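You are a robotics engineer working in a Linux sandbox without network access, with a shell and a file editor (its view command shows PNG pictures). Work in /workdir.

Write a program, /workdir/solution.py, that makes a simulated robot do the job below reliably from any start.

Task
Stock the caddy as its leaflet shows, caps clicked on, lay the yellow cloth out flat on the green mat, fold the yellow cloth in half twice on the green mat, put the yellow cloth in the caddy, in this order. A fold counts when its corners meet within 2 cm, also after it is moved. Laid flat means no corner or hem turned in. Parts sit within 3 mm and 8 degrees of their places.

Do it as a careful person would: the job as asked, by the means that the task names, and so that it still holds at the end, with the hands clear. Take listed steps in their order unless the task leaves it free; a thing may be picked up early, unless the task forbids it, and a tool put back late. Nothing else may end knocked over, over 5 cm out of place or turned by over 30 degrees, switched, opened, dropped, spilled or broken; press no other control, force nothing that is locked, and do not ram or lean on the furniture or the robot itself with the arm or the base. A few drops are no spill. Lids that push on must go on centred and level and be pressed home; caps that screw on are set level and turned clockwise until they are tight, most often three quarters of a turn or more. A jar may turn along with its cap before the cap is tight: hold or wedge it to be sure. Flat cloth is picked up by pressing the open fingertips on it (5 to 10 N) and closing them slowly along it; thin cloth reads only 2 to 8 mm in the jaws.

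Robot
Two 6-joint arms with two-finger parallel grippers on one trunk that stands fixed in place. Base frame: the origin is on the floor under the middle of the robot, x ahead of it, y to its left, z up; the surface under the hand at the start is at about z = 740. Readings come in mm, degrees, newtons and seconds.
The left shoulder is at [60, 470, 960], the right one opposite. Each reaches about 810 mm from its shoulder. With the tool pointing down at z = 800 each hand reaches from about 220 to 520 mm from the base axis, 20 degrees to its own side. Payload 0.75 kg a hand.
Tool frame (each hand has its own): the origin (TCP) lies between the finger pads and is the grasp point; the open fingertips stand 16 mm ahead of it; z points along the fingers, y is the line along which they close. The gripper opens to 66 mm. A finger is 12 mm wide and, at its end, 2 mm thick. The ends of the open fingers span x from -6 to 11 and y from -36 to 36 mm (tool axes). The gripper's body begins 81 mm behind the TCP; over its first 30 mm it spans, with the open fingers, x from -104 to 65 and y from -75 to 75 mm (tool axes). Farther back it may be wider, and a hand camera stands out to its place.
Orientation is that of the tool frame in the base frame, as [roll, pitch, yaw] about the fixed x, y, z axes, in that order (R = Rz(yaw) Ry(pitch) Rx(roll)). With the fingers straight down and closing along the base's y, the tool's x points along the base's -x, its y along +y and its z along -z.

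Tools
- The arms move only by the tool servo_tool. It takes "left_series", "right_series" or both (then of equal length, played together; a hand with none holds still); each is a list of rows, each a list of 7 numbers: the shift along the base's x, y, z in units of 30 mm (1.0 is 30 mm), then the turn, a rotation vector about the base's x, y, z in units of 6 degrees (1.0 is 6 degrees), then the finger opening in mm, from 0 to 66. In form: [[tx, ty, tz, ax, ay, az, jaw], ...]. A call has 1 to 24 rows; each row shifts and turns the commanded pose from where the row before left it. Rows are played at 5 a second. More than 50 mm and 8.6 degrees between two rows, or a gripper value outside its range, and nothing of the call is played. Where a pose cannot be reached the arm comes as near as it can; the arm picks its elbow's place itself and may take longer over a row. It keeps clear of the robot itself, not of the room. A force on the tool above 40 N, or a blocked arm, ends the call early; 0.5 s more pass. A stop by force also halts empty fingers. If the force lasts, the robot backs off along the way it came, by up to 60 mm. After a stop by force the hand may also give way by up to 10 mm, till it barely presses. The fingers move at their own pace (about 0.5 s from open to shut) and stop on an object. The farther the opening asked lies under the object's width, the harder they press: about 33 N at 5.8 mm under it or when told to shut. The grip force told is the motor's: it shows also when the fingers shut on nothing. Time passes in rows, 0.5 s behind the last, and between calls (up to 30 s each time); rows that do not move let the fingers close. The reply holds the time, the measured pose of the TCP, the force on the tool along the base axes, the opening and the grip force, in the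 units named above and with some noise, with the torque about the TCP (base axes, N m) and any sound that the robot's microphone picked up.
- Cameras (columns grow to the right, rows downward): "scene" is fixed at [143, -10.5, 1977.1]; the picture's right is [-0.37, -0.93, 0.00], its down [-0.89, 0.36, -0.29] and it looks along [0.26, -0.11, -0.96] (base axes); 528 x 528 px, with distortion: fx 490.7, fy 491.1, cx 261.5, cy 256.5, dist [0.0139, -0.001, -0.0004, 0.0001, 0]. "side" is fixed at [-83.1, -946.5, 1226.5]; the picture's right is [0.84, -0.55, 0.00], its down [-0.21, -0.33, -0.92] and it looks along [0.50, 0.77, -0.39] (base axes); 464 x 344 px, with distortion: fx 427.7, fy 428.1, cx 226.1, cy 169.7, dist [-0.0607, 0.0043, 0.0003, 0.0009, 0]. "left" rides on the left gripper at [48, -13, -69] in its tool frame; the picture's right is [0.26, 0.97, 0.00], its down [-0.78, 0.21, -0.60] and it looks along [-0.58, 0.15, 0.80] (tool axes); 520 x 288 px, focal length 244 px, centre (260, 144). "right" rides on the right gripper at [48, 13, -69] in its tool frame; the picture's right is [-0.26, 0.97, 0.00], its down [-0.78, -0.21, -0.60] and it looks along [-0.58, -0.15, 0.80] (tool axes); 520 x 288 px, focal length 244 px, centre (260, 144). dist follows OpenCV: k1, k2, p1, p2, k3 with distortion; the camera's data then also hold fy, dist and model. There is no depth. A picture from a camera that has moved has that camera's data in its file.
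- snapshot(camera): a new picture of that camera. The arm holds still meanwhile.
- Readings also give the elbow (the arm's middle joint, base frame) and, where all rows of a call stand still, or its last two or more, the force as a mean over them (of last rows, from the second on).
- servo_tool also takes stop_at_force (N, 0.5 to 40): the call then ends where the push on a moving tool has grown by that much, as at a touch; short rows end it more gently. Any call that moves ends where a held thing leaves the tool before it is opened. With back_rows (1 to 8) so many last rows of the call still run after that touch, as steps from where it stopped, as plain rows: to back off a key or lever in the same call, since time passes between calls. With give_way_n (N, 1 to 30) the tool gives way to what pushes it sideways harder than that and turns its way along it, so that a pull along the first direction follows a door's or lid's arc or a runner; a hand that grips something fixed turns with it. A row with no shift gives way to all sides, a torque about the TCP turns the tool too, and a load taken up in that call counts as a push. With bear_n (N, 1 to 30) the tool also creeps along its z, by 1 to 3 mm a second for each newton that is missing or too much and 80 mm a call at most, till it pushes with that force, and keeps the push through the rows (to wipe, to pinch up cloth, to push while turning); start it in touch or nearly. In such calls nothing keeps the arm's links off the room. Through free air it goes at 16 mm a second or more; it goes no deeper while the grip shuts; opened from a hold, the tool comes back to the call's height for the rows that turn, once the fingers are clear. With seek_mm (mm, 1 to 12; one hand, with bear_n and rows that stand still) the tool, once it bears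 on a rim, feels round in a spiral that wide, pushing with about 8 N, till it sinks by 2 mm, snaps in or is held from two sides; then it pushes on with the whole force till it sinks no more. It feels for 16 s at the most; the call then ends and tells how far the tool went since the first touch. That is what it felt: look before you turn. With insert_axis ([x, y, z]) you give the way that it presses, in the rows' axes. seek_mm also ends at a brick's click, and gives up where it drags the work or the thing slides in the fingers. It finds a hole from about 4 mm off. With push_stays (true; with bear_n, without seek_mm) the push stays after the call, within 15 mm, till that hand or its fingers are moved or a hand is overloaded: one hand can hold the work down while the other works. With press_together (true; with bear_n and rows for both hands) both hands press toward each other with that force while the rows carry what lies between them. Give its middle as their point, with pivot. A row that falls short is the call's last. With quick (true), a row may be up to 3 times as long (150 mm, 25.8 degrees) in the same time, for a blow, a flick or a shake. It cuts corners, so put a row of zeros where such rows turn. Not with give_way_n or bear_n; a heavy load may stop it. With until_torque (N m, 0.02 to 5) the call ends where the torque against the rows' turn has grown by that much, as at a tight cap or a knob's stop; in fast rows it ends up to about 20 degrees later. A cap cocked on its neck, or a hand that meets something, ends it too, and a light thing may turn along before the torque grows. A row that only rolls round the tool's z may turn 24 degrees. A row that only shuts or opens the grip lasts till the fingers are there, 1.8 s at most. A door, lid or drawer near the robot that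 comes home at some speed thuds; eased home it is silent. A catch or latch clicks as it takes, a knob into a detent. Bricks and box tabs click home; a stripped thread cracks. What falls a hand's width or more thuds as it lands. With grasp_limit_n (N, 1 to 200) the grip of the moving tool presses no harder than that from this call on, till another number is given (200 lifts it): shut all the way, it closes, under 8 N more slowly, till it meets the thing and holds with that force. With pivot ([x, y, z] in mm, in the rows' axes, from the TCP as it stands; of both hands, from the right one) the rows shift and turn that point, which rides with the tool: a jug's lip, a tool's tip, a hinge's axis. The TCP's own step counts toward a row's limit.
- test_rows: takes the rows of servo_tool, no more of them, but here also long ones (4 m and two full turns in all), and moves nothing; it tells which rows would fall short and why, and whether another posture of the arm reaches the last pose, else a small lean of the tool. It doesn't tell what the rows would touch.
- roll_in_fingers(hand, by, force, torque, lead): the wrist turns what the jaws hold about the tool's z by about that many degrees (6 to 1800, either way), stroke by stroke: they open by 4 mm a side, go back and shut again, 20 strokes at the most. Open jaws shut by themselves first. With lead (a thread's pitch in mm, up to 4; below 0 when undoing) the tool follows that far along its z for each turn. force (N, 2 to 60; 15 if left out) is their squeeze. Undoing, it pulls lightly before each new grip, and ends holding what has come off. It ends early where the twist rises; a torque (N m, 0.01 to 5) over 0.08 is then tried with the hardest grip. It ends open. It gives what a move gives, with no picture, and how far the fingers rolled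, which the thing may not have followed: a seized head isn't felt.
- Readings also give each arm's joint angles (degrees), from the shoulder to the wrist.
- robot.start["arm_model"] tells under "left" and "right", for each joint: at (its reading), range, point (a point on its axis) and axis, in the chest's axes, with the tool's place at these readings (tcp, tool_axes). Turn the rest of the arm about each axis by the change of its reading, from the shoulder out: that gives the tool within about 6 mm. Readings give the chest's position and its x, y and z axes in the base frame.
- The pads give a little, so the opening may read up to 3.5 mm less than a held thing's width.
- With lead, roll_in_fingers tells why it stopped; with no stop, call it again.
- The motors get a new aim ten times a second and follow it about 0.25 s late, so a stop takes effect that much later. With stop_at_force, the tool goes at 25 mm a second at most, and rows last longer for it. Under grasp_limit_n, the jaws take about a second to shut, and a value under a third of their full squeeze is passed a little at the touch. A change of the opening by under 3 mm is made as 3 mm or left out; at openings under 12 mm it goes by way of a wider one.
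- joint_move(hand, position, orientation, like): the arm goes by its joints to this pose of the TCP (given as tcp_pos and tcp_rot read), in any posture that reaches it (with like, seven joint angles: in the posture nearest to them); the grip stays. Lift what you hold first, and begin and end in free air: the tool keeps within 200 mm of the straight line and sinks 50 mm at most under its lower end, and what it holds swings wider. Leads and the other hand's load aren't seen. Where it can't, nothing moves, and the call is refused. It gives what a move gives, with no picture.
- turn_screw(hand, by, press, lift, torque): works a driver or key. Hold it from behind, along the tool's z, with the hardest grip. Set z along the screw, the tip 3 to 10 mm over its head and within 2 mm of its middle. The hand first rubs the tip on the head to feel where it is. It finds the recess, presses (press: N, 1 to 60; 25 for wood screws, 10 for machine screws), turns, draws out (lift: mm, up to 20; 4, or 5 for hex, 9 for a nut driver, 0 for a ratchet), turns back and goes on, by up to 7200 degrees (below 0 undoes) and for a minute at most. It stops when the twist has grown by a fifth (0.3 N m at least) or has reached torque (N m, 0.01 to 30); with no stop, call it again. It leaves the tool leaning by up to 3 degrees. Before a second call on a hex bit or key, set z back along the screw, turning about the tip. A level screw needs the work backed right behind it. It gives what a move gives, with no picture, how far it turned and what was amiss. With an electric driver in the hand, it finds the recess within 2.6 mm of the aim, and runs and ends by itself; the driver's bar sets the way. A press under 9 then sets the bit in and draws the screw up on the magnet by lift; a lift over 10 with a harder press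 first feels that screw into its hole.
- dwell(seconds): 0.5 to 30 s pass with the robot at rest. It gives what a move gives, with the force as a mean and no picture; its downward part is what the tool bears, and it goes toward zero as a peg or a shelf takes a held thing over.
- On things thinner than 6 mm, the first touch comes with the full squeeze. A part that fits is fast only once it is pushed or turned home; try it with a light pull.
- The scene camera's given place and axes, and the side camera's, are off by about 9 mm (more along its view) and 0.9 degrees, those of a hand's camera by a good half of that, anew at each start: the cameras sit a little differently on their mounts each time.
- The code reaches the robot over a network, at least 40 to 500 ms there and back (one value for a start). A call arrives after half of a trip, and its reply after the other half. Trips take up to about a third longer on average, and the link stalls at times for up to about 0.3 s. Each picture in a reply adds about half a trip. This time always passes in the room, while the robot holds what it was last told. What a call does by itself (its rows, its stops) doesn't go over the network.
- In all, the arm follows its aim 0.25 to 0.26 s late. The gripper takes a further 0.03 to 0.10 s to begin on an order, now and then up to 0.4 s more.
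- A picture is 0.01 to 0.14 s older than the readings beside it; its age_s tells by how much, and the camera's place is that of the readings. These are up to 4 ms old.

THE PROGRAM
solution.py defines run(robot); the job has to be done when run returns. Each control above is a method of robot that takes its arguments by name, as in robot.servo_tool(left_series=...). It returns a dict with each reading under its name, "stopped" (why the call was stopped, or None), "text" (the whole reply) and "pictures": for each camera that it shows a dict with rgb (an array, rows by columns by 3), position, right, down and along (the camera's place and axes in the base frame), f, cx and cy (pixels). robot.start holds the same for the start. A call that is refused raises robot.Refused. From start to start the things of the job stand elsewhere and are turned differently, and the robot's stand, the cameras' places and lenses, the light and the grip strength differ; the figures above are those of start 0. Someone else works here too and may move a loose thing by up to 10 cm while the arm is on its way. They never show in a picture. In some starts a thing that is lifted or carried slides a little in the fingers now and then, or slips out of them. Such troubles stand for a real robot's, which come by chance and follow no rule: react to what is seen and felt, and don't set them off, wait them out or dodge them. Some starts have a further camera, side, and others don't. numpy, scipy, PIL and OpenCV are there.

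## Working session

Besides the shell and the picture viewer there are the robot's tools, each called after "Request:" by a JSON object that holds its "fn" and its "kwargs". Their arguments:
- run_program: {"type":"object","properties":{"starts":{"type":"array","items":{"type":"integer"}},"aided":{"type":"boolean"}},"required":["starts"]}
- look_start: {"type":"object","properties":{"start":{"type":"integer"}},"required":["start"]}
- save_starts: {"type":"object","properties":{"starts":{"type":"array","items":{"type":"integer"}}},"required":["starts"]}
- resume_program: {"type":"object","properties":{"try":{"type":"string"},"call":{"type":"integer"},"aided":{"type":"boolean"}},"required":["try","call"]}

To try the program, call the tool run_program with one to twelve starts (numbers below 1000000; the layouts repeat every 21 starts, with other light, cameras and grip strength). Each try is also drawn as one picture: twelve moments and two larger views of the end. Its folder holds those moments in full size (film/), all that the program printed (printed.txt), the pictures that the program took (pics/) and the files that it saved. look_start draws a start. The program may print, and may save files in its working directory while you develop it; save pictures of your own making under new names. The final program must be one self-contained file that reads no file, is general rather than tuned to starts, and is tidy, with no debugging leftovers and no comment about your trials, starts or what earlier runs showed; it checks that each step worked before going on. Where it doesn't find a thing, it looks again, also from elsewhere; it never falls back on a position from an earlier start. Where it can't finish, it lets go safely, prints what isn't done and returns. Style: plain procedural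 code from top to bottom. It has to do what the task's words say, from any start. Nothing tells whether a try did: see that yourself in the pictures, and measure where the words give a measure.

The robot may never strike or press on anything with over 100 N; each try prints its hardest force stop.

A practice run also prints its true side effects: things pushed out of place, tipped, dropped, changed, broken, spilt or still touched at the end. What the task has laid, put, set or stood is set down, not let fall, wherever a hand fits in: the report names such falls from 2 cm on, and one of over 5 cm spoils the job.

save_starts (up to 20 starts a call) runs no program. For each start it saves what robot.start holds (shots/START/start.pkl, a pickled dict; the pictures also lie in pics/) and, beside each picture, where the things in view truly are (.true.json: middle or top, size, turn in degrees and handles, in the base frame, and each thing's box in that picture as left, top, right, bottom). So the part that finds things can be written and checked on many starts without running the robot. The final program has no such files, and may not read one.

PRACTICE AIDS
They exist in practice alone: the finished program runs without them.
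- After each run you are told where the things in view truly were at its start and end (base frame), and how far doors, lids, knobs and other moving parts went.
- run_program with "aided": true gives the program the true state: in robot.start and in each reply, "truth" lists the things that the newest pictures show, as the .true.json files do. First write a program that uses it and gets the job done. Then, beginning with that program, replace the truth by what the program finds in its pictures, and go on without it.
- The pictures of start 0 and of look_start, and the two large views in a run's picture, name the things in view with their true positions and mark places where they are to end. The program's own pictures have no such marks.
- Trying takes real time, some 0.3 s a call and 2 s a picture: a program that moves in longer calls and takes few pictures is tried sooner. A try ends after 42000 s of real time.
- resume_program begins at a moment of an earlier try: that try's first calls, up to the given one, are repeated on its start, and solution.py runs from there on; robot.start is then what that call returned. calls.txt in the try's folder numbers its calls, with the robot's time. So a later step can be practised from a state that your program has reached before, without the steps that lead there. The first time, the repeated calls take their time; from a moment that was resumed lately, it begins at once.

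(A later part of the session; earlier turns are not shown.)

```bash
cd /workdir; cat src/stock.py exp/e5.py
```

```text
# ---------------------------------------------------------------- stocking the caddy

HOLES = {"bottle": (101, 69.3), "tube": (101, 21.5), "brush": (101, -20.1), "puffer": (101, -67.5)}
CLOSES = {"lid": "tube", "cap": "bottle"}
SEAT_HEIGHT = {"bottle": 4, "tube": 4, "brush": 4, "puffer": 4, "lid": 76, "cap": 90}  # of the foot, over the mat
ENTRY_HEIGHT = {"bottle": 26, "tube": 26, "brush": 26, "puffer": 26, "lid": 87, "cap": 110}
GRIP_HEIGHT = {"bottle": 60, "tube": 60, "brush": 62, "puffer": 50, "lid": 10, "cap": 12}
GRIP_FORCE = {"bottle": 25, "tube": 20, "brush": 25, "puffer": 15, "lid": 15, "cap": 15}
PAD = np.array([4.0, 0, 8])  # the middle of the pads, in the tool's frame
CARRY_HEIGHT = 122.0
PART_VIEWS = {"right": [((380, -430, 1020), 0, -20), ((360, -240, 1020), 20, -22), ((350, -100, 985), 50, -8)],
              "left": [((335, 90, 1010), -45, -22)]}


def seat_of(name):
    return from_caddy(np.array([*HOLES[CLOSES.get(name, name)], SEAT_HEIGHT[name]], float))


def grip_width(name, across=0):
    if name == "brush":
        return 2 * (section(name, 50)[0] if across else BRUSH_HALF_WIDTH)
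    return 2 * section(name, GRIP_HEIGHT[name])[0]


def gripper_points(opening):
    """Points all over the gripper, in the tool's frame."""
    points = [[x, side * (opening / 2 + share * min(2 + 0.48 * d, 23)), TIP - d]
              for d in range(0, 85, 4) for x in np.linspace(max(-0.42 * d, -29), min(10 + 0.27 * d, 27), 3 + d // 10)
              for side in (-1, 1) for share in (0.1, 1)]
    blocks = [grid(np.linspace(-32, 22, 5), np.linspace(-76, 76, 13), z) for z in (-68, -97)]
    blocks += [grid(np.linspace(35, 66, 3), np.linspace(-5, 28, 3), z) for z in (-66, -90)]
    blocks += [grid(np.linspace(-106, -40, 5), np.linspace(-48, 48, 7), z) for z in (-92, -135)]
    return np.vstack([points, *blocks])


def clearance(points, but=None):
    """The least distance from these points to the caddy, its leaflet and the parts."""
    local = to_caddy(points)
    gaps = [np.max(np.abs(local) - CADDY_HIGH, 1), S["leaflet"] + 0.3 * local[:, 2] - points[:, 0]]
    for name, foot in S["feet"].items():
        if name not in (but, CLOSES.get(but)):
            heights, radii, _ = zip(*PROFILES[name])
            z = points[:, 2] - foot[2]
            radius = BRUSH_HALF_WIDTH if name == "brush" else np.interp(z, heights, radii)
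            gaps.append(np.maximum(np.linalg.norm((points - foot)[:, :2], axis=1) - radius, z - heights[-1]))
    return np.min(gaps)


def strain(hand, pose):
    """How awkward a pose is for an arm: 0 when easy, over 100 when out of the question."""
    q = joints_at(hand, pose)
    span = np.linalg.norm(pose[0] - HAND_LENGTH * pose[1][:, 2] - SHOULDER[hand] - S["model"][hand][6:9])
    return (200 * (not within_limits(q) or span > 594) + max(0, span - 560) / 4 + max(0, 30 - abs(q[4]))
            + max(0, abs(q[3]) - 40) / 4 + max(0, abs(q[5]) - 110) / 4)


def would_reach(hand, poses):
    last, rows = tool_pose(hand), []
    for pose in poses:
        rows.append([*((pose[0] - last[0]) / 30).tolist(), *(turn_vector(pose[1] @ last[1].T) / 6).tolist(), OPEN])
        last = pose
    return not any("fall short" in key for key in call("test_rows", **{hand + "_series": rows}))


def grip_pose(name, foot, azimuth, lean):
    return pose_with(PAD, foot + GRIP_HEIGHT[name] * UP, tool_frame(azimuth, lean))


def grip_cost(name, foot, azimuth, lean, opening, rise):
    pose = grip_pose(name, foot, azimuth, lean)
    points = gripper_points(opening) @ pose[1].T + pose[0]
    on_cloth = np.linalg.norm(points[points[:, 2] < TABLE + 35, None, :2] - S["heap"][:, :2], axis=2)
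    return (max(strain("right", pose), strain("right", shifted(pose, rise * UP)))
            + 4 * max(0, 7 - clearance(points, name)) + max(0, 12 - np.min(on_cloth, initial=99))
            + abs(wrap(azimuth - radial("right", foot))) / 40)


def plan_grips(name, foot, yaw):
    """Ways to carry a part to its seat, best first: lean, azimuth at the pick, azimuth at the seat, width held."""
    seat, plans = seat_of(name), []
    for lean in (0, 8, 14, 20, 26, 32, 38, 44):
        if name == "brush":
            pairs = [(yaw + k + flip, S["caddy"][2] + k, grip_width(name, k)) for k in (0, 90, -90) for flip in (-180, 0, 180)]
        else:
            azimuth = min(range(-45, 91, 15), key=lambda a: grip_cost(name, seat, a, lean, grip_width(name) + 6, 50))
            pairs = [(a, azimuth, grip_width(name)) for a in radial("right", foot) + np.arange(-90, 91, 15)]
        plans += [(grip_cost(name, foot, pick, lean, width + 16, CARRY_HEIGHT) + abs(lean - 18) / 6
                   + grip_cost(name, seat, place, lean, width + 6, 50), lean, pick, place, width)
                  for pick, place, width in pairs]
    dbg("plans", [np.round(p, 1).tolist() for p in sorted(plans)[:2]])
    return [plan[1:] for plan in sorted(plans) if plan[0] < 200]


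def note_heap(views):
    """Notes where on the mat the crumpled cloth lies."""
    places = grid(np.arange(250, 720, 10), S["caddy"][1] + np.arange(-200, 520, 10), TABLE + 4)
    free = np.array([sample(view["free"], project(view, places), order=0) for view in views])
    cloth = np.array([sample(colour_map(view, "cloth"), project(view, places)) for view in views])
    S["heap"] = places[(cloth * free).sum(0) > 0.75 * free.sum(0) + 0.2]


def note_parts(views):
    for name in PROFILES:
        if name not in S["seated"]:
            foot, score = search_part(name, views)
            dbg("seen", name, foot, round(score, 2))
            S["feet"].pop(name, None)
            if score > 0.25:
                S["feet"][name] = foot
    note_heap(views)


def survey(hand):
    return [look_from(hand, (np.array(place, float), tool_frame(azimuth, lean))) for place, azimuth, lean in PART_VIEWS[hand]]


def rise(hand, z):
    pose = tool_pose(hand)
    if pose[0][2] < z:
        go(hand, (at(pose[0], z), pose[1]))


def descend(hand, pose, stages):
    """Comes down on a pose in stages, each of which puts right what the last one missed."""
    for height in stages:
        if not go(hand, shifted(pose, height * UP), step=26):
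            return False
    return True


def pick_part(name):
    """Takes a standing part. Returns its pose in the tool's frame and the yaw it is to get, or None."""
    foot = S["feet"][name]
    middle = foot + height_of(name) / 2 * UP
    first = look_from("right", viewpoint("right", middle, radial("right", foot), 5, 200, 890))
    foot, score = search_part(name, [first], foot, 120)
    x, fit = fit_standing(name, [first], foot)
    dbg("first", name, x, round(score, 2), round(fit, 2))
    if score < 0.25 or fit < 0.4:
        return None
    foot = S["feet"][name] = at(x, TABLE)
    for lean, azimuth, place, width in plan_grips(name, foot, x[2])[:8]:
        grip = grip_pose(name, foot, azimuth, lean)
        above = shifted(grip, (height_of(name) + 32 - GRIP_HEIGHT[name]) * UP)
        high = at(grip[0], max(890, above[0][2])), grip[1]
        if would_reach("right", [high, grip]):
            break
    else:
        raise Stuck(f"the {name} is out of reach")
    swing({"right": high})
    go("right", above, above)
    second = look("right")
    (x2, fit), yaw = fit_part(name, [second], standing, np.array([8, 8, 10.0]), x, (14, 8, 4, 2.5)), x[2]
    x, both = fit_part(name, [first, second], standing, np.array([8, 8, 10.0]), x2, (4, 2.5))
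    dbg("second", x2, round(fit, 2), x, round(both, 2), lean, round(azimuth), place)
    if fit < 0.4:
        return None
    if name == "brush":
        azimuth += x[2] - yaw
    grip = grip_pose(name, at(x, TABLE), azimuth, lean)
    S["jaw"]["right"] = min(width + 16, OPEN)
    if not descend("right", grip, (30, 12, 0)):
        return None
    dbg("off", tool_pose("right")[0] - grip[0])
    still(["right"], [0], grasp_limit_n=GRIP_FORCE[name])
    dbg("width", reading("right", "gripper_width"), reading("right", "grasp_force"))
    if abs(reading("right", "gripper_width") - width + 1.5) > 7:
        still(["right"], [min(width + 16, OPEN)])
        return None
    p, R = tool_pose("right")
    yaw = x[2] if name == "brush" else azimuth
    held = (at(x, TABLE) - p) @ R * [1, 0, 1], R.T @ turn([0, 0, yaw])
    return held, yaw + place - azimuth


def tool_for(held, foot, yaw):
    return pose_with(held[0], foot, turn([0, 0, yaw]) @ held[1].T)


def held_pose(held):
    p, R = tool_pose("right")
    return p + R @ held[0], R @ held[1]


def without(view, poses):
    """The view with these parts, given with their poses, blanked out."""
    hidden = np.zeros(view["free"].shape, np.uint8)
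    for name, (p, R) in poses.items():
        pixels = np.clip(project(view, rings(name, 20) @ R.T + p), -3000, 3000).astype(np.int32)
        for pair in zip(pixels, pixels[1:]):
            cv2.fillConvexPoly(hidden, cv2.convexHull(np.vstack(pair)), 1)
    return dict(view, free=view["free"] * (1 - cv2.dilate(hidden, np.ones((7, 7), np.uint8))))


def hole_rims():
    """Samples of the rims of the rack's empty holes, in the caddy's frame."""
    out = [np.zeros((0, 9))]
    for name in set(HOLES) - set(S["seated"]):
        corners = rings(name)[0] + 0.5 * np.array([towards(a) for a in np.arange(0, 360, 7.5)])
        if name == "brush":
            corners = np.array([[7.5, 13.5, 0], [-7.5, 13.5, 0], [-7.5, -13.5, 0], [7.5, -13.5, 0]])
        corners = corners[::2 if name != "brush" else 1] + at(HOLES[name], RACK_HIGH[2])
        out += [line_samples(a, b, np.cross(unit(b - a), UP), 2.5) for a, b in zip(corners, np.roll(corners, -1, 0))]
    return np.vstack(out)


def rack_edges(view, radius):
    """Edges of the caddy, of its empty holes and of the parts that stand in it, all placed in the room."""
    upright = turn([0, 0, S["caddy"][2]])
    seated = {name: (seat_of(name), upright) for name in S["seated"]}
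    bare = without(view, seated)
    points, pixels, normals = caddy_edges(bare, radius)
    edges = [(from_caddy(points), pixels, normals)]
    rims = hole_rims()
    rims = np.c_[from_caddy(rims[:, :3]), rims[:, 3:6] @ upright.T, rims[:, 6:] @ upright.T]
    if len(rims):
        pixels, normals, found = find_edges(bare, np.minimum(brightness(view), 90), rims, radius, 5)
        edges.append((rims[found, :3], pixels[found], normals[found]))
    for name, pose in seated.items():
        distance = np.linalg.norm((pose[0] - view["t"])[:2])
        nearer = {other: at_ for other, at_ in seated.items() if np.linalg.norm((at_[0] - view["t"])[:2]) < distance - 1
                  or CLOSES.get(other) == name}
        points, pixels, normals = part_edges(without(view, nearer), name, pose, radius)[0]
        above = points[:, 2] > RACK_HIGH[2]
        edges.append((points[above] @ upright.T + pose[0], pixels[above], normals[above]))
    return [np.vstack(column) for column in zip(*edges)]


def sight_rack(view):
    """How far the rack truly lies from where it is expected, as seen from here; and how many edge points agree."""
    x = np.zeros(6)
    for radius in (10, 6, 3.5, 2.5):
        edges = rack_edges(nudged(view, x), radius)
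        x = least_squares(lambda x: np.r_[0.5 * softened(edge_errors(nudged(view, x), *edges), radius / 4),
                                          x / [0.3, 0.3, 0.3, 4, 4, 4]], x).x
    fitted = nudged(view, x)
    seat = seat_of("brush")
    return lambda point: (point - fitted["t"]) @ fitted["R"] @ view["R"].T + view["t"], (np.abs(edge_errors(fitted, *edges)) < 1.2).sum()


def sight_held(name, view, held):
    """The held part's pose in the tool's frame as the camera shows it, and how well that fits."""
    p, R = tool_pose("right")
    grip = held[0] + held[1][:, 2] * GRIP_HEIGHT[name]

    def in_tool(x):
        turned = turn([x[3], x[4], 0]) @ held[1] @ turn([0, 0, x[5]])
        return grip + x[:3] - turned[:, 2] * GRIP_HEIGHT[name], turned

    def in_room(x):
        return p + R @ in_tool(x)[0], R @ in_tool(x)[1]

    x, fit = fit_part(name, [view], in_room, np.array([3, 1, 3, 1.5, 3, 4.0]), np.zeros(6), (12, 7, 4, 2.5))
    dbg("held", name, x, round(fit, 2))
    return in_tool(x), fit


def set_part(name, held, yaw):
    """Carries the held part to its seat and sets it in."""
    S["feet"].pop(name)
    seat = seat_of(name)
    start = tool_pose("right")
    look("right")
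    carry = TABLE + CARRY_HEIGHT
    go("right", shifted(start, (carry - held_pose(held)[0][2]) * UP), step=30)
    look("right")
    before = tool_for(held, at(seat - 45 * towards(heading(seat_of("tube") - from_caddy(np.zeros(3)))), carry), yaw)
    go("right", before, before, step=30)
    refit_caddy(look("right"))
    seat = seat_of(name)
    entry = tool_for(held, at(seat, TABLE + ENTRY_HEIGHT[name]), yaw)
    go("right", (at(entry[0], max(before[0][2], entry[0][2] + 25)), entry[1]), shifted(entry, 25 * UP), step=30)
    descend("right", entry, (12,))
    look("right")
    descend("right", entry, (4,))
    dbg("entry off", tool_pose("right")[0] - entry[0])
    S["sounds"] = ""
    still(["right"], [0] * 4, bear_n=12, seek_mm=5, insert_axis=[0, 0, -1])
    dbg({k: v for k, v in S["reading"].items() if k not in ("text", "truth") and not any(w in k for w in ("joint", "chest", "left", "elbow"))})
    dbg("seat off", held_pose(held)[0] - seat, S["sounds"])
    look("right")
    still(["right"], [reading("right", "gripper_width") + 8])
    S["play"]["right"] = np.zeros(6)
    go("right", shifted(tool_pose("right"), (height_of(name) - GRIP_HEIGHT[name] + 25) * UP), step=20)
    S["feet"][name] = seat
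    S["seated"].append(name)
    look("right")


def prepare(robot):
    begin(robot)
    S.update(feet={}, seated=[])
    swing(PARKED, OPEN)
    S["caddy"], score = search_caddy(look("scene"))
    views = calibrate("right", 1)[0] + survey("right")
    swing({"right": PARKED["right"]})
    views += calibrate("left", 0)[0] + survey("left")
    swing({"left": PARKED["left"]})
    S["leaflet"] = S["caddy"][0] + 158
    note_parts(views)
def run(robot):
    prepare(robot)
    for name in PROFILES:
        for attempt in range(2):
            rise("right", 890)
            got = pick_part(name)
            if got:
                set_part(name, *got)
                break
        dbg("TRUE", [(t["name"][-8:], t["centre"], t.get("tilt")) for t in LOG.truth if name in t["name"] and "centre" in t and "leaflet" not in t["name"]])
    rise("right", 890)
    look_from("right", viewpoint("right", seat_of("brush") + 50 * UP, 10, 15, 260))
```

```bash
cd /workdir; cat src/calib.py src/survey.py
```

```text
# ---------------------------------------------------------------- colours

def hue_sat_val(view):
    """Hue in degrees, saturation and brightness, with the camera's colour cast taken out once it is known."""
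    if "hsv" not in view:
        rgb = view["rgb"].astype(np.float32) * S["gain"].get(view["name"], np.ones(3)).astype(np.float32) / 255
        view["hsv"] = cv2.split(cv2.cvtColor(cv2.GaussianBlur(rgb, (0, 0), 0.7), cv2.COLOR_RGB2HSV))
    return view["hsv"]


def ramp(value, low, high):
    return np.clip((value - low) / (high - low), 0, 1)


def hue_near(hue, middle, width, soft=4.0):
    return ramp(width - np.abs(wrap(hue - middle)), -soft, soft)


def mat_colour(view):
    hue, sat, val = hue_sat_val(view)
    return hue_near(hue, 152, 35) * ramp(sat, 0.15, 0.25) * ramp(val, 0.1, 0.16)


def mat_brightness(view):
    on_mat = mat_colour(view) > 0.9
    return float(np.median(hue_sat_val(view)[2][on_mat])) if on_mat.sum() > 200 else 0.4


# ---------------------------------------------------------------- the caddy, and calibration on it

# In the caddy's own frame: origin under its middle, x towards the rack.
CADDY_LOW, CADDY_HIGH = np.array([-133.0, -100, 0]), np.array([133.0, 100, 28])
RACK_LOW, RACK_HIGH = np.array([72.0, -97, 4]), np.array([130.0, 97, 26])
TRAY_MIDDLE = np.array([-29.0, 0, 4])
MODEL_SPREAD = np.array([1.2, 0.8, 0.8, 2.5, 2.5, 2.5, 14, 5, 3, 0.4, 0.4, 0.4, 4, 4, 7])


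def from_caddy(points, caddy=None):
    x, y, yaw = S["caddy"] if caddy is None else caddy
    return points @ turn([0, 0, yaw]).T + [x, y, TABLE]


def to_caddy(points, caddy=None):
    x, y, yaw = S["caddy"] if caddy is None else caddy
    return (points - [x, y, TABLE]) @ turn([0, 0, yaw])


def camera_in_tool(hand):
    side = 1 if hand == "right" else -1
    u, _, v = np.linalg.svd([[-0.2557 * side, -0.7759, -0.5768], [0.9668, -0.205 * side, -0.1526 * side],
                             [0, -0.5967, 0.8025]])
    return {"R": u @ v, "t": np.array([48, 12.7 * side, -69.5])}


def finger_outline(opening):
    """Samples of the fingertips' edges that the hand's own camera sees, in the tool's frame."""
    out = []
    for side in (-1, 1):
        y = opening / 2
        far, near = np.array([0.1, side * (y + 0.35), 16]), np.array([10.0, side * (y + 0.55), 16.4])
        inner, outer = np.array([-0.347, side * 0.09, -1]), np.array([0.216, side * 0.4, -1])
        back = near + [0, side * 0.5, 0]
        out += [line_samples(far + inner, far + 25 * inner, [-1, -side, 0], 2),
                line_samples(0.9 * far + 0.1 * near, 0.15 * far + 0.85 * near, [0, -side, 3], 1),
                line_samples(back + outer, back + 19 * outer, [1, side, 1], 2)]
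    return np.vstack(out)


def clear_of_fingers(view, opening):
    camera = nudged(dict(view, **camera_in_tool(view["name"])), S["model"][view["name"]][9:])
    hidden = np.zeros(view["rgb"].shape[:2], np.uint8)
    for side in (-1, 1):
        finger = np.array([[0, 0, 16], [10, 1, 16.5], [-24, 6, -54], [22, 22, -26], [28, 24, -40], [27, 24, -52],
                           [27, 4, -52], [-20, 25, -54]])
        pixels = project(camera, (finger + [0, opening / 2, 0]) * [1, side, 1])
        cv2.fillConvexPoly(hidden, cv2.convexHull(np.clip(pixels, -3000, 3000).astype(np.int32)), 1)
    margin = 9 if view["name"] in S["gain"] else 31
    return (1 - cv2.dilate(hidden, np.ones((margin, margin), np.uint8))).astype(np.float32)


def calibrated(raw, model):
    """A hand camera's view put right by a model: six joint offsets, a shift, and the camera's seat."""
    axes, points, _ = raw["chain"]
    view = nudged(raw, model[9:])
    for axis, point, offset in list(zip(axes, points, model))[::-1]:
        R = turn(axis * offset)
        view["R"], view["t"] = R @ view["R"], point + R @ (view["t"] - point)
    view["t"] = view["t"] + model[6:9]
    return view


def look(name):
    raw = raw_view(name, call("snapshot", camera=name)["pictures"][name])
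    if name not in HANDS:
        return nudged(raw, S["model"][name])
    raw["chain"] = chain(name, read_joints(name))
    raw["free"] = clear_of_fingers(raw, reading(name, "gripper_width"))
    return dict(calibrated(raw, S["model"][name]), raw=raw)


def fit_mount(hand, views):
    """Finds how the camera sits on the hand from the outline of the open fingers."""
    background = np.max([view["rgb"].max(2) for view in views], 0)
    image = cv2.GaussianBlur(np.minimum(background, 130).astype(np.float32), (0, 0), 0.7)
    camera = dict(views[0], **camera_in_tool(hand), free=np.ones(image.shape, np.float32))
    samples, x = finger_outline(OPEN), np.zeros(6)
    for radius in (40, 25, 12, 6, 3):
        pixels, normals, found = find_edges(nudged(camera, x), image, samples, radius, 6)
        edges = samples[found, :3], pixels[found], normals[found]
        x = least_squares(lambda x: np.r_[softened(edge_errors(nudged(camera, x), *edges), radius / 6),
                                          0.5 * x / MODEL_SPREAD[9:]], x).x
    S["model"][hand][9:] = x
    S["fingers"][hand] = camera, edges


def softened(errors, scale):
    """Errors whose squares grow ever more slowly beyond `scale`, so that strays count little."""
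    return np.sign(errors) * scale * np.sqrt(np.log1p((errors / scale)**2))


def grid(xs, ys, z):
    return np.array([[x, y, z] for x in xs for y in ys], float)


def caddy_patches(view):
    """Pairs of points on and round the caddy and a map of the colour that belongs there."""
    _, sat, val = hue_sat_val(view)
    level = mat_brightness(view)
    white = ramp(sat, 0.28, 0.18) * ramp(val, 0.9 * level, 1.2 * level)
    dark = ramp(val, 0.75 * level, 0.55 * level) * ramp(sat, 0.6, 0.45)
    around = np.vstack([grid(np.linspace(-130, 110, 8), (-116, 116), 10), grid([-152], np.linspace(-90, 90, 6), 10)])
    patches = [(grid(np.linspace(-120, 52, 6), np.linspace(-88, 88, 6), 8), white),
               (grid((80, 101, 122), np.linspace(-88, 88, 8), 27), dark), (around, mat_colour(view))]
    return [(points, np.where(view["free"] > 0, cv2.blur(colour, (3, 3)), 0.4)) for points, colour in patches]


def search_caddy(view):
    """The caddy's place (x, y, yaw) that best explains a view, and its score from 0 to 1."""
    patches = caddy_patches(view)
    best, score = np.array([520.0, -150.0, 0.0]), 0.0
    for reach, step, yaws in ((330, 15, np.arange(-24, 25, 8)), (16, 4, np.arange(-6, 7, 2))):
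        shifts = grid(*[np.arange(-reach, reach + 1, step)] * 2, 0)
        centre, score = best, 0.0
        for yaw in yaws:
            caddy = centre + [0, 0, yaw]
            scores = np.mean([sample(colour, project(view, from_caddy(points, caddy) + shifts[:, None]), 0.3, 0).mean(1)
                              for points, colour in patches], 0)
            if scores.max() > score:
                best, score = caddy + shifts[scores.argmax()], scores.max()
    return best, score


def aimed_at_caddy(view, reach, count):
    """The view with its camera turned so that the caddy appears where it is known to be: the likeliest ways."""
    patches = [(from_caddy(points), colour) for points, colour in caddy_patches(view)]
    angles = np.linspace(-reach, reach, 13)
    turns = np.array([[a, b, c, 0, 0, 0] for a in angles for b in angles for c in angles[2:11:2]])
    scores = np.array([sum(sample(colour, project(nudged(view, x), points), 0.4, 0).mean() for points, colour in patches)
                       for x in turns])
    chosen = []
    for _ in range(count):
        x = turns[scores.argmax()]
        scores[np.linalg.norm(turns - x, axis=1) < 0.35 * reach] = 0
        chosen.append(nudged(view, x))
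    return chosen


def greenness(view):
    rgb = view["rgb"] * S["gain"].get(view["name"], np.ones(3))
    return cv2.GaussianBlur((rgb[..., 1] - rgb[..., 0]).astype(np.float32), (0, 0), 0.7)


def brightness(view):
    return cv2.GaussianBlur(view["rgb"].min(2).astype(np.float32), (0, 0), 0.6)


def caddy_edges(view, radius, caddy=None):
    """Points of the caddy's outline and the rack's, in the caddy's frame, with their pixels and normals."""
    eye = to_caddy(view["t"], caddy)
    shell, rack = box_outline(CADDY_LOW, CADDY_HIGH, eye, 6), box_outline(RACK_LOW, RACK_HIGH, eye, 4)
    at_rim = eye + (rack[:, :3] - eye) * ((CADDY_HIGH[2] - eye[2]) / (rack[:, 2:3] - eye[2]))
    hidden = (np.abs(at_rim[:, :2]) > RACK_HIGH[:2] + 0.5).any(1)
    rack[hidden & (rack[:, 0] > RACK_LOW[0]), 2] = CADDY_HIGH[2]
    rack = rack[~hidden | (rack[:, 0] > RACK_LOW[0]) & (rack[:, 5] == 0)]
    R = turn([0, 0, (S["caddy"] if caddy is None else caddy)[2]])
    edges = []
    for samples, image, least in ((shell, greenness(view), 5), (rack, brightness(view), 10)):
        placed = np.c_[from_caddy(samples[:, :3], caddy), samples[:, 3:6] @ R.T, samples[:, 6:] @ R.T]
        pixels, normals, found = find_edges(view, image, placed, radius, least)
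        edges.append((samples[found, :3], pixels[found], normals[found]))
    return tuple(np.vstack(column) for column in zip(*edges))


def fitted_to_caddy(view, radii, spread=(3, 3, 3, 12, 12, 12)):
    """The view with its camera moved so that the caddy's outline fits, and the edges that agree."""
    x = np.zeros(6)
    for radius in radii:
        points, pixels, normals = caddy_edges(nudged(view, x), radius)
        placed = from_caddy(points)
        x = least_squares(lambda x: np.r_[softened(edge_errors(nudged(view, x), placed, pixels, normals), radius / 5),
                                          x / spread], x).x
    good = np.abs(edge_errors(nudged(view, x), placed, pixels, normals)) < 1.0
    return nudged(view, x), (points[good], pixels[good], normals[good])


def adjust(hand, sightings, free_caddy, scale=1.0):
    """Fits a hand's model, and if asked the caddy's place, to the edges seen in several views."""
    camera, fingers = S["fingers"][hand]

    def errors(x):
        caddy = S["caddy"] + x[15:] * free_caddy
        seen = [edge_errors(calibrated(raw, x[:15]), from_caddy(points, caddy), pixels, normals)
                for raw, (points, pixels, normals) in sightings]
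        return np.r_[0.35 * softened(np.concatenate(seen), scale),
                     softened(edge_errors(nudged(camera, x[9:15]), *fingers), 0.5),
                     0.6 * x[:15] / MODEL_SPREAD, 0.001 * x[15:]]

    x = least_squares(errors, np.r_[S["model"][hand], 0, 0, 0], x_scale="jac").x
    S["model"][hand], S["caddy"] = x[:15], S["caddy"] + x[15:] * free_caddy


def learn_colour_cast(name, views):
    floor = from_caddy(grid(np.linspace(-95, 40, 8), np.linspace(-65, 65, 8), 4))
    seen = []
    for view in views:
        pixels = project(view, floor)
        rgb = np.stack([sample(view["rgb"][..., c], pixels, order=0) for c in range(3)], 1).astype(float)
        seen += [c / c.mean() for c, free in zip(rgb, sample(view["free"], pixels, order=0))
                 if free and 0.7 * c.max() < c.min() and 90 < c.max() < 250]
    S["gain"][name] = 1 / np.median(seen, 0) if len(seen) > 10 else np.ones(3)


def calibrate_from(hand, views, free_caddy):
    """Calibrates an arm from its camera's views of the caddy. Returns the number of views that fit well."""
    raws = [view["raw"] for view in views]
    fit_mount(hand, raws)
    S["gain"][hand] = np.ones(3)
    for raw in raws:
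        raw["free"] = clear_of_fingers(raw, OPEN)
    sightings = []
    for raw in raws:
        view = calibrated(raw, S["model"][hand])
        fits = [fitted_to_caddy(v, (9, 6, 4, 2.5))[1] for v in [view] + aimed_at_caddy(view, 8, 3)]
        sightings.append((raw, max(fits, key=lambda edges: len(edges[0]))))
    for scale in (20, 2):
        adjust(hand, [sighting for sighting in sightings if len(sighting[1][0]) > 60] or sightings, free_caddy, scale)
    for radius in (4, 2.5):
        sightings = [(raw, caddy_edges(calibrated(raw, S["model"][hand]), radius)) for raw in raws]
        adjust(hand, sightings, free_caddy)
    views = [calibrated(raw, S["model"][hand]) for raw in raws]
    learn_colour_cast(hand, views)
    agreeing = [(np.abs(edge_errors(view, from_caddy(points), pixels, normals)) < 1).sum()
                for view, (_, (points, pixels, normals)) in zip(views, sightings)]
    dbg("calib", hand, S["model"][hand].round(1), S["caddy"].round(1), np.array(agreeing), np.array([len(s[1][0]) for s in sightings]), S["gain"][hand].round(2).tolist())
    return views, sum(count > 60 for count in agreeing)


def begin(robot):
    S.clear()
    S.update(robot=robot, reading=robot.start, sounds="", gain={}, fingers={}, jaw={hand: OPEN for hand in HANDS},
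             play={hand: np.zeros(6) for hand in HANDS},
             model={"left": np.zeros(15), "right": np.zeros(15), "scene": np.zeros(6), "side": np.zeros(6)})


# ---------------------------------------------------------------- looking round

PARKED = {"left": (np.array([330.0, 400, 1030]), tool_frame(-15, 0)),
          "right": (np.array([330.0, -470, 1030]), tool_frame(0, 0))}
# Views of the caddy: azimuth from the line from the shoulder, lean, distance, and the point looked at (caddy's x).
CALIBRATION_VIEWS = {"right": [(-20, 0, 440, 0), (-55, 0, 400, 0), (-25, 15, 300, 80), (10, 20, 320, 70),
                               (30, 0, 360, 20), (-5, -20, 380, 0)],
                     "left": [(0, 8, 450, 0), (-30, 15, 420, 0), (-8, 28, 390, 20), (9, 12, 420, 40)]}


def radial(hand, point):
    return heading(point[:2] - SHOULDER[hand][:2])


def viewpoint(hand, target, azimuth, lean, distance, lowest=905.0):
    """A reachable pose from which the hand's camera has `target` between the fingers."""
    camera = camera_in_tool(hand)
    for _ in range(30):
        pose = pose_with(camera["t"] + distance * camera["R"][:, 2], target, tool_frame(azimuth, lean))
        if pose[0][2] < lowest:
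            distance += 12
        elif np.linalg.norm(pose[0] - HAND_LENGTH * pose[1][:, 2] - SHOULDER[hand]) > 575:
            lean, distance = lean + 2, distance + 4
        elif pose[0][0] < 270 or not reachable(hand, pose):
            lean -= 3
        else:
            break
    return pose


def look_from(hand, pose):
    swing({hand: pose}, OPEN)
    return look(hand)


def calibrate(hand, free_caddy):
    views = []
    for azimuth, lean, distance, x in CALIBRATION_VIEWS[hand]:
        target = from_caddy(np.array([x, 0.0, 10.0]))
        views.append(look_from(hand, viewpoint(hand, target, radial(hand, target) + azimuth, lean, distance)))
        if free_caddy and len(views) == 1:
            S["caddy"] = search_caddy(views[0])[0]
    return calibrate_from(hand, views, free_caddy)
```

```bash
cd /workdir; cat src/parts.py; cat dev.py offl.py t12.py t11.py
```

```text
# ---------------------------------------------------------------- finding the parts

# Profiles from the foot up: height, radius and the colour above that height. For the flat brush, half its thickness.
PROFILES = {
    "bottle": [(0, 17, "blue"), (28, 17, "pale"), (68, 17, "blue"), (75, 16.5, "blue"), (82, 11, "pale"),
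               (86, 11, "pale"), (87, 9, "pale"), (96, 9, "pale"), (97, 6, "pale"), (106, 6, "pale")],
    "tube": [(0, 12, "pale"), (72, 12, "pale"), (73, 11, "pale"), (76, 11, "pale"), (77, 8, "any"), (83, 8, "any")],
    "brush": [(0, 7, "yellow"), (30, 7, "yellow"), (58, 5, "any"), (67, 5, "dark"), (68, 4.2, "dark"), (90, 4.2, "dark")],
    "puffer": [(0, 14, "red"), (26, 14, "red"), (32, 18, "red"), (40, 20.4, "red"), (48, 21, "red"), (57, 19.6, "red"),
               (65, 16, "red"), (71, 11, "red"), (75, 4.5, "dark"), (112, 1.5, "dark")],
    "lid": [(0, 13, "green"), (16, 13, "green")],
    "cap": [(0, 11, "orange"), (24, 11, "orange")]}
BRUSH_HALF_WIDTH = 12.6
HUES = {"blue": (205, 22, 0.5), "red": (0, 13, 0.6), "orange": (23, 9, 0.45), "yellow": (45, 10, 0.62),
        "green": (122, 17, 0.45), "cloth": (40, 17, 0.4)}


def colour_map(view, colour):
    """How much each pixel looks like a colour, from 0 to 1."""
    maps = view.setdefault("maps", {})
    if colour not in maps:
        hue, sat, val = hue_sat_val(view)
        level = mat_brightness(view)
        if colour == "mat":
            maps[colour] = mat_colour(view) * (1 - colour_map(view, "green"))
        elif colour == "any":
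            maps[colour] = 1 - colour_map(view, "mat")
        elif colour == "pale":
            maps[colour] = ramp(sat, 0.3 + 0.12 * hue_near(hue, 80, 45), 0.2) * ramp(val, 0.5 * level, 0.7 * level)
        elif colour == "dark":
            maps[colour] = ramp(val, 0.75 * level, 0.55 * level) * ramp(sat, 0.55, 0.4)
        else:
            middle, width, least = HUES[colour]
            maps[colour] = hue_near(hue, middle, width) * ramp(sat, least - 0.08, least + 0.08) * ramp(val, 0.08, 0.13)
    return maps[colour]


def height_of(name):
    return PROFILES[name][-1][0]


def section(name, z):
    """Radius and colour at a height."""
    heights, radii, colours = zip(*PROFILES[name])
    return np.interp(z, heights, radii), colours[np.searchsorted(heights, z, "right") - 1]


def rings(name, step=4.0):
    """Points on a part's surface in its own frame, ring above ring."""
    heights = np.union1d([row[0] for row in PROFILES[name]], np.arange(0, height_of(name), step))
    round_ = np.array([towards(a) for a in np.arange(0, 360, 7.5)])
    square = round_ / np.linalg.norm(round_, 5, axis=1, keepdims=True)
    radii = [section(name, z)[0] for z in heights]
    return np.array([(square * [r, BRUSH_HALF_WIDTH, 0] if name == "brush" else r * round_) + z * UP
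                     for r, z in zip(radii, heights)])


def part_evidence(view, name, feet):
    """For each place of the foot: how far a view speaks for the part standing there, and how much of it is in sight."""
    facing = at((view["t"] - feet).T, np.zeros(len(feet))).T
    facing /= np.maximum(np.linalg.norm(facing, axis=1, keepdims=True), 1e-6)
    across = np.cross(facing, UP)
    total, seen, levels = np.zeros(len(feet)), np.zeros(len(feet)), np.linspace(0.1, 0.92, 7) * height_of(name)
    for z in levels:
        radius, colour = section(name, z)
        like, mat = colour_map(view, colour), colour_map(view, "mat")
        wide = 1.3 * (BRUSH_HALF_WIDTH if name == "brush" else radius) + 4
        inside = project(view, feet + z * UP + radius * np.array([0.6 * facing + k * across for k in (-0.5, 0.5)]))
        outside = project(view, feet + z * UP + wide * np.array([-across, across]))
        free = sample(view["free"], inside, order=0).mean(0)
        total += free * ((sample(like, inside) - 0.7 * sample(mat, inside)).mean(0)
                         - 0.8 * (sample(like, outside) * sample(view["free"], outside, order=0)).mean(0))
        seen += free
    ground = project(view, feet + 30 * np.array([-across, across, facing]))
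    total += 0.25 * seen * (sample(colour_map(view, "mat"), ground).max(0) - 1)
    return total / len(levels), seen / len(levels)


def search_part(name, views, near=None, reach=0):
    """The likeliest place of a part's foot on the mat and its score, over all the mat or near a place."""
    x, y, _ = S["caddy"]
    if near is None:
        feet = grid(np.arange(245, x + 160, 6), np.arange(y - 300, y + 480, 6), TABLE)
        feet = feet[(np.abs(to_caddy(feet)[:, :2]) > CADDY_HIGH[:2] + 5).any(1)]
    else:
        feet = near + grid(*[np.arange(-reach, reach + 1, 3)] * 2, 0)
    for fine in (grid(*[np.arange(-6, 7, 1)] * 2, 0), None):
        evidence = np.array([part_evidence(view, name, feet) for view in views])
        scores = evidence[:, 0].sum(0) / (evidence[:, 1].sum(0) + 0.08 * len(views))
        best = feet[scores.argmax()]
        if fine is not None:
            feet = best + fine
    return best, scores.max()


def silhouette(view, points):
    """Those points of a stack of rings that lie on its outline in a view: their indices, pixels and normals."""
    pixels = project(view, points)
    low = np.clip(pixels.reshape(-1, 2).min(0), -300, 800) - 8
    scaled = np.clip((pixels - low) * 3, 0, 3000)
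    mask = np.zeros(tuple(scaled.reshape(-1, 2).max(0)[::-1].astype(int) + 24), np.uint8)
    for pair in zip(scaled, scaled[1:]):
        cv2.fillConvexPoly(mask, cv2.convexHull(np.rint(np.vstack(pair)).astype(np.int32)), 1)
    depth = cv2.distanceTransform(mask, cv2.DIST_L2, 5)
    scaled = scaled.reshape(-1, 2)
    chosen = np.flatnonzero(sample(depth, scaled) < 1.8)
    slope = np.gradient(cv2.GaussianBlur(mask.astype(np.float32), (0, 0), 4))
    normals = -np.c_[sample(slope[1], scaled[chosen]), sample(slope[0], scaled[chosen])]
    normals /= np.maximum(np.linalg.norm(normals, axis=1, keepdims=True), 1e-9)
    _, spread = np.unique(np.rint(scaled[chosen] / 6), axis=0, return_index=True)
    return chosen[spread], pixels.reshape(-1, 2)[chosen[spread]], normals[spread]


def colour_borders(view, name, pose, own):
    """Points on the near side of a part where one colour meets another: as `silhouette`, with the colour inside."""
    out = []
    for below, above in zip(PROFILES[name], PROFILES[name][1:]):
        if below[2] != above[2] and above[1] > 4.6:
            ring = own[own[:, 0, 2] == above[0]][0]
            placed = ring @ pose[1].T + pose[0]
            outward = np.cross(np.roll(placed, -1, 0) - np.roll(placed, 1, 0), pose[1][:, 2])
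            near = np.flatnonzero([unit(n) @ unit(view["t"] - p) > 0.25 for n, p in zip(outward, placed)])
            way, colour = (-1, above[2]) if below[2] in ("pale", "any") else (1, below[2])
            for k in near:
                before, here, after, up = project(view, np.array([placed[k - 1], placed[k], placed[(k + 1) % len(ring)],
                                                                  placed[k] + way * pose[1][:, 2]]))
                normal = unit((after - before)[::-1] * [1, -1])
                out.append((ring[k], here, normal * np.sign(normal @ (up - here)), colour))
    return out


def part_edges(view, name, pose, radius):
    """Points of a part's edges in its own frame with the pixels found for them and normals; and how many were sought."""
    own = rings(name)
    chosen, start, normals = silhouette(view, own @ pose[1].T + pose[0])
    sought = [(point, pixel, normal, section(name, point[2])[1])
              for point, pixel, normal in zip(own.reshape(-1, 3)[chosen], start, normals)]
    points, start, normals, colours = map(np.array, zip(*sought, *colour_borders(view, name, pose, own)))
    steps = np.arange(-radius - 2, radius + 2.01, 0.5)
    line = start[:, None] + steps[:, None] * normals[:, None]
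    rgb = cv2.GaussianBlur(view["rgb"].astype(np.float32), (0, 0), 0.7)
    profile = np.stack([sample(rgb[..., c], line) for c in range(3)], -1)
    change = np.linalg.norm(profile[:, 5:-3] - profile[:, 3:-5], axis=2)
    like = np.zeros(line.shape[:2])
    for colour in set(colours):
        like[colours == colour] = sample(colour_map(view, colour), line[colours == colour])
    free = sample(view["free"], line, order=0)
    change *= free[:, 8:] * free[:, :-8]
    steps = steps[4:-4]
    strength = change * (0.1 + like[:, :-8]) * (1.25 - like[:, 8:]) * np.exp(-0.7 * (steps / radius)**2)
    row, best = np.arange(len(points)), np.clip(strength.argmax(1), 1, len(steps) - 2)
    before, peak, after = change[row, best - 1], change[row, best], change[row, best + 1]
    offset = steps[best] + 0.5 * np.clip(0.5 * (before - after) / np.minimum(before - 2 * peak + after, -1e-6), -1, 1)
    in_sight = free[:, free.shape[1] // 2] > 0
    found = (strength[row, best] > 3) & in_sight
    return (points[found], (start + offset[:, None] * normals)[found], normals[found]), in_sight.sum()


def fit_part(name, views, pose_for, spread, start, radii=(6, 4, 2.5)):
    """Fits the numbers that `pose_for` turns into a pose. Returns them and the share of the outline that agrees."""
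    x = np.array(start, float)

    def errors(x):
        p, R = pose_for(x)
        return np.concatenate([edge_errors(view, e[0] @ R.T + p, *e[1:]) for view, (e, _) in zip(views, edges)])

    for radius in radii:
        edges = [part_edges(view, name, pose_for(x), radius) for view in views]
        x = least_squares(lambda x: np.r_[softened(errors(x), radius / 4), (x - start) / spread], x, x_scale=spread).x
    return x, (np.abs(errors(x)) < 1.3).sum() / max(sum(count for _, count in edges), 25)


def standing(x):
    return at(x, TABLE), turn([0, 0, x[2]])


def fit_standing(name, views, foot):
    """Place and yaw of a part that stands near `foot`, and how well that fits."""
    fits = [fit_part(name, views, standing, np.array([8, 8, 40.0]), [foot[0], foot[1], yaw])
            for yaw in (np.arange(-75, 90, 30) if name == "brush" else [0])]
    return max(fits, key=lambda fit: fit[1])
import pickle,glob,numpy as np,cv2
np.set_printoptions(precision=2,suppress=True,linewidth=200)
def rundir(n):
    return glob.glob('/workdir/runs/%03d_*'%int(n))[0] if str(n).isdigit() else n
def load(n):
    out=[]
    with open(rundir(n)+'/log.pkl','rb') as f:
        while True:
            try: out.append(pickle.load(f))
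            except Exception: break
    return out
def pics(n,cam=None):
    out=[];last=None
    for i,name,kw,rep in load(n):
        if 'time' in rep: last=rep
        for c,p in (rep.get('pictures') or {}).items():
            if cam is None or c in cam:
                p=dict(p);p['n']=i;p['cam']=c;p['read']=last;p['truth']=rep.get('truth');out.append(p)
    return out
def montage(ims,path,cols=3,scale=1,labels=None):
    o=[]
    h=max(i.shape[0] for i in ims);w=max(i.shape[1] for i in ims)
    for k,im in enumerate(ims):
        if im.ndim==2: im=np.dstack([im]*3)
        b=np.zeros((h,w,3),np.uint8);b[:im.shape[0],:im.shape[1]]=im
        b=cv2.resize(b,None,fx=scale,fy=scale,interpolation=cv2.INTER_CUBIC if scale>1 else cv2.INTER_AREA)
        b=np.ascontiguousarray(b[:,:,::-1])
        if labels: cv2.putText(b,str(labels[k]),(4,18),0,0.6,(255,0,255),2)
        o.append(b)
    while len(o)%cols:o.append(np.zeros_like(o[0]))
    cv2.imwrite(path,np.vstack([np.hstack(o[i:i+cols]) for i in range(0,len(o),cols)]),[cv2.IMWRITE_JPEG_QUALITY,92])
def up(p):
    return np.ascontiguousarray(p['rgb'][::-1,::-1]) if p['cam'] in('left','right') else p['rgb'].copy()
def tr(p,name):
    for t in (p.get('truth') or []):
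        if name in t['name']: return t
# offline helpers: load the source modules without a robot
from dev import *
import os
def dbg(*a):
    if not QUIET: print(*a)
QUIET=False
for m in ('kin','cam','motion','calib','survey','parts','stock','cloth','fold'):
    if os.path.exists(f'/workdir/src/{m}.py'): exec(open(f'/workdir/src/{m}.py').read())
class FakeRobot:
    Refused=RuntimeError
    def __init__(s,start): s.start=start
    def snapshot(s,camera): return {'pictures':{camera:s.pic}}
def view_of(p):
    S['reading']=p['read'];S['robot'].pic=p
    v=look(p['cam']);v['n']=p['n'];v['truth']=p.get('truth');return v
def fresh(run):
    L=load(run);begin(FakeRobot(L[0][3]));return L
def dots(im,px,c=(255,0,255),r=1):
    for u in np.reshape(px,(-1,2)):
        if abs(u).max()<2000: cv2.circle(im,(int(u[0]*16),int(u[1]*16)),int(r*16),c,-1,cv2.LINE_AA,4)
    return im
from offl import *
import pickle
N=dict(bottle='blue spray bottle',tube='swab tube',brush='yellow dusting brush',puffer='red air puffer',cap='orange spray cap',lid='green swab lid')
ims=[]
for st,items in ((5,[('bottle',43,47,50,[]),('tube',68,72,75,['bottle']),('brush',93,97,100,['bottle','tube']),('puffer',118,122,125,['bottle','tube']),('lid',142,146,149,['bottle','tube']),('cap',167,171,174,['bottle','tube'])]),
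  (13,[('bottle',43,47,50,[]),('tube',75,79,82,[]),('brush',100,104,107,['tube']),('puffer',125,129,132,['tube','brush']),('lid',156,160,163,['tube','brush'])]),(0,[('bottle',43,47,50,[]),('tube',68,72,75,['bottle'])])):
    fresh(f'runs/007_start{st}');V,s=pickle.load(open(f'/tmp/st{st}.pkl','rb'));S.update(s)
    for name,n0,n1,n2,seated in items:
        S['seated']=seated
        v=V[n0];p,R=v['tool'];az=heading(-R[:,0]);foot=p+R@PAD-GRIP_HEIGHT[name]*UP
        held=((foot-p)@R,R.T@turn([0,0,az+(90 if name=='brush' else 0)]))
        for n in (n1,n2):
            v=V[n];tool_pose=lambda h:v['tool'];v['free']=clear_of_fingers(v,v['w'])
            QUIET=True;h,fit=sight_held(name,v,held);hp=held_pose(h)
            f,cnt=sight_rack(without(v,{name:hp}))
            est=(hp[0]+hp[1][:,2]*height_of(name)/2-f(seat_of(name)))@turn([0,0,S['caddy'][2]])
            t=tr(v,N[name]);c=tr(v,'white cleaning')
            true=np.r_[(np.array(t['centre'])-c['centre'])[:2]-HOLES[CLOSES.get(name,name)],t['centre'][2]-740-SEAT_HEIGHT[name]]
            print(st,n,name,'err',(est-true).round(1),'rack shift',(f(seat_of(name))-seat_of(name)).round(1),cnt,'tilt',np.degrees(np.arccos(hp[1][2,2])).round(1),t['tilt'],round(fit,2))
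            if n==n2 and st!=0:
                w=without(v,{name:hp});im=(v['rgb']*(.6+.6*w['free'][...,None])).clip(0,255).astype(np.uint8)
                dots(im,project(v,f(rack_edges(w,4)[0])),r=.6);dots(im,silhouette(v,rings(name)@hp[1].T+hp[0])[1],(0,255,255),.5);ims.append(im[::-1,::-1])
montage(ims[:9],'v/a.jpg',3,1)
from offl import *
import pickle,re,sys
# calibrate offline, then evaluate looks against truth
N=dict(bottle='blue spray bottle',tube='swab tube',brush='yellow dusting brush',puffer='red air puffer',cap='orange spray cap',lid='green swab lid')
QUIET=True
for st in (5,13,0):
    r=f'runs/007_start{st}';L=fresh(r);P=[p for p in pics(r,['right']) if p['n']>0]
    R=[view_of(p) for p in P[:6]];S['caddy']=search_caddy(R[0])[0];calibrate_from('right',R,1)
    V={}
    for p in P[9:]:
        v=view_of(p);v['tool']=tool_pose('right');v['w']=reading('right','gripper_width');V[p['n']]=v
    pickle.dump((V,{k:S[k] for k in('caddy','model','gain','fingers')}),open(f'/tmp/st{st}.pkl','wb'))
    c0=np.array(tr(L[0][3],'white cleaning')['centre'])
    for n,v in V.items():
        for name,full in N.items():
            t=tr(v,full);c=tr(v,'white cleaning')
            if t and v['w']<45 and v['w']>5:
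                w=from_caddy(np.array(t['centre'])-at(c0,740));loc=(w-v['tool'][0])@v['tool'][1]
                if np.linalg.norm(loc)<40: print(st,n,name,'in tool',loc.round(1),'tilt',t['tilt'],'vs hole',(np.array(t['centre'])-c['centre'])[:2]-HOLES[CLOSES.get(name,name)] if c else None,'z',t['centre'][2]-t['size'][2]/2)
```

View /workdir/start0/pics/000_scene.png

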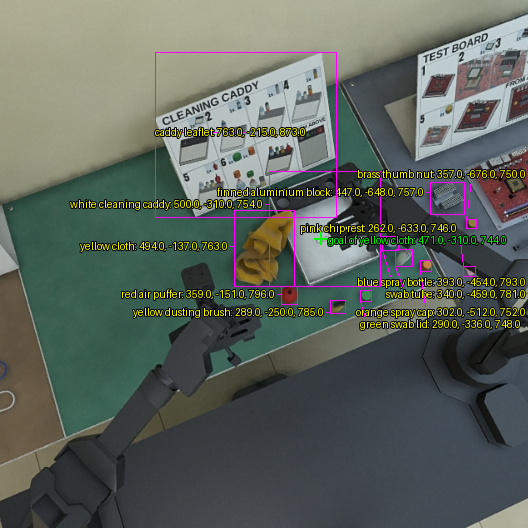

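```bash
cd /workdir; sed -i 's/^from offl import \*/from offl import *\nimport offl/; s/v=V\[n\];tool_pose=lambda h:v\[.tool.\]/v=V[n];offl.tool_pose=lambda h:v["tool"]/; s/QUIET=True;h,fit/offl.QUIET=True;h,fit/' t12.py; ls /tmp/st*.pkl || python3 t11.py >/dev/null; time python3 t12.py
```

```text
/tmp/st0.pkl
/tmp/st13.pkl
/tmp/st5.pkl
5 47 bottle err [ 0.9 -2.1 -1.6] rack shift [-0.2 -1.3 -0.1] 61 tilt 1.9 1 0.8
5 50 bottle err [ 0.1 -1.4  0.1] rack shift [ 0.6 -2.1 -2. ] 50 tilt 1.3 1 0.8
5 72 tube err [-0.5 -2.7 -0.5] rack shift [-1.1 -2.4 -0.7] 95 tilt 2.3 1 0.84
5 75 tube err [-1.2 -2.8  0.6] rack shift [-1.1 -2.2 -1.4] 62 tilt 2.9 1 0.84
5 97 brush err [ 0.5 -4.2 -0.9] rack shift [-0.3 -4.6  0. ] 111 tilt 5.4 0 0.8
5 100 brush err [ 0.3 -2.2 -0.6] rack shift [ 0.1 -2.1 -1.3] 47 tilt 2.7 1 0.84
5 122 puffer err [ 4.   0.7 -4.4] rack shift [-0.8 -2.1  0.2] 70 tilt 0.4 1 0.61
5 125 puffer err [ 4.5  2.1 -3.5] rack shift [-0.8 -3.1 -0.5] 36 tilt 1.9 2 0.62
5 146 lid err [ 1.6  1.1 -3.8] rack shift [-1.  -3.8  0.4] 99 tilt 0.9 1 0.94
5 149 lid err [ 2.2  2.8 -5.3] rack shift [-1.8 -5.6  1.1] 80 tilt 0.2 0 0.81
5 171 cap err [ 0.2 -0.7 -2.2] rack shift [-1.2 -1.9 -0.8] 111 tilt 2.3 2 1.0
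5 174 cap err [ 0.3 -0.9 -2. ] rack shift [-1.1 -2.1 -1.2] 54 tilt 0.4 0 1.0
13 47 bottle err [-5.7  0.4  4.3] rack shift [-0.2  0.2 -0.5] 12 tilt 8.1 3 0.35
13 50 bottle err [-2.  -0.9  1.3] rack shift [ 0.7  1.2 -0.6] 88 tilt 2.2 2 0.54
13 79 tube err [-0.8 -0.8 -0.7] rack shift [-0.  -0.1 -0.5] 94 tilt 2.1 1 0.8
13 82 tube err [-1.3 -1.5 -0.6] rack shift [ 0.4  0.1 -1. ] 69 tilt 2.2 1 0.85
13 104 brush err [ 0.5 -0.6 -0.7] rack shift [-1.5 -1.7 -0. ] 158 tilt 3.4 3 0.77
13 107 brush err [-0.2 -1.6  0.3] rack shift [-1.2 -0.1 -1.1] 58 tilt 2.0 1 0.73
13 129 puffer err [ 3.7  1.3 -2.5] rack shift [-2.1  0.2 -0.4] 98 tilt 1.4 2 0.7
13 132 puffer err [ 2.7  0.4 -2.6] rack shift [-2.2 -0.7 -0.8] 44 tilt 1.0 1 0.67
13 160 lid err [ 1.1  0.7 -2.9] rack shift [-2.3 -1.1 -0.5] 137 tilt 1.6 1 0.97
13 163 lid err [-0.7  1.6 -3.5] rack shift [-1.3 -1.1 -0.9] 116 tilt 1.1 0 0.94
0 47 bottle err [ 0.1 -0.5 -1.4] rack shift [ 0.5 -1.5 -0.8] 119 tilt 3.2 3 0.84
0 50 bottle err [-1.2 -0.4 -0. ] rack shift [ 1.4 -1.4 -2.1] 62 tilt 2.5 2 0.82
0 72 tube err [-0.7 -1.9 -1.3] rack shift [ 0.1 -1.4 -0.1] 75 tilt 1.2 1 0.75
0 75 tube err [-1.1 -1.6 -0.3] rack shift [ 0.6 -1.3 -1. ] 54 tilt 1.2 1 0.77
real	0m6.475s
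user	0m6.489s
sys	0m0.196s
```

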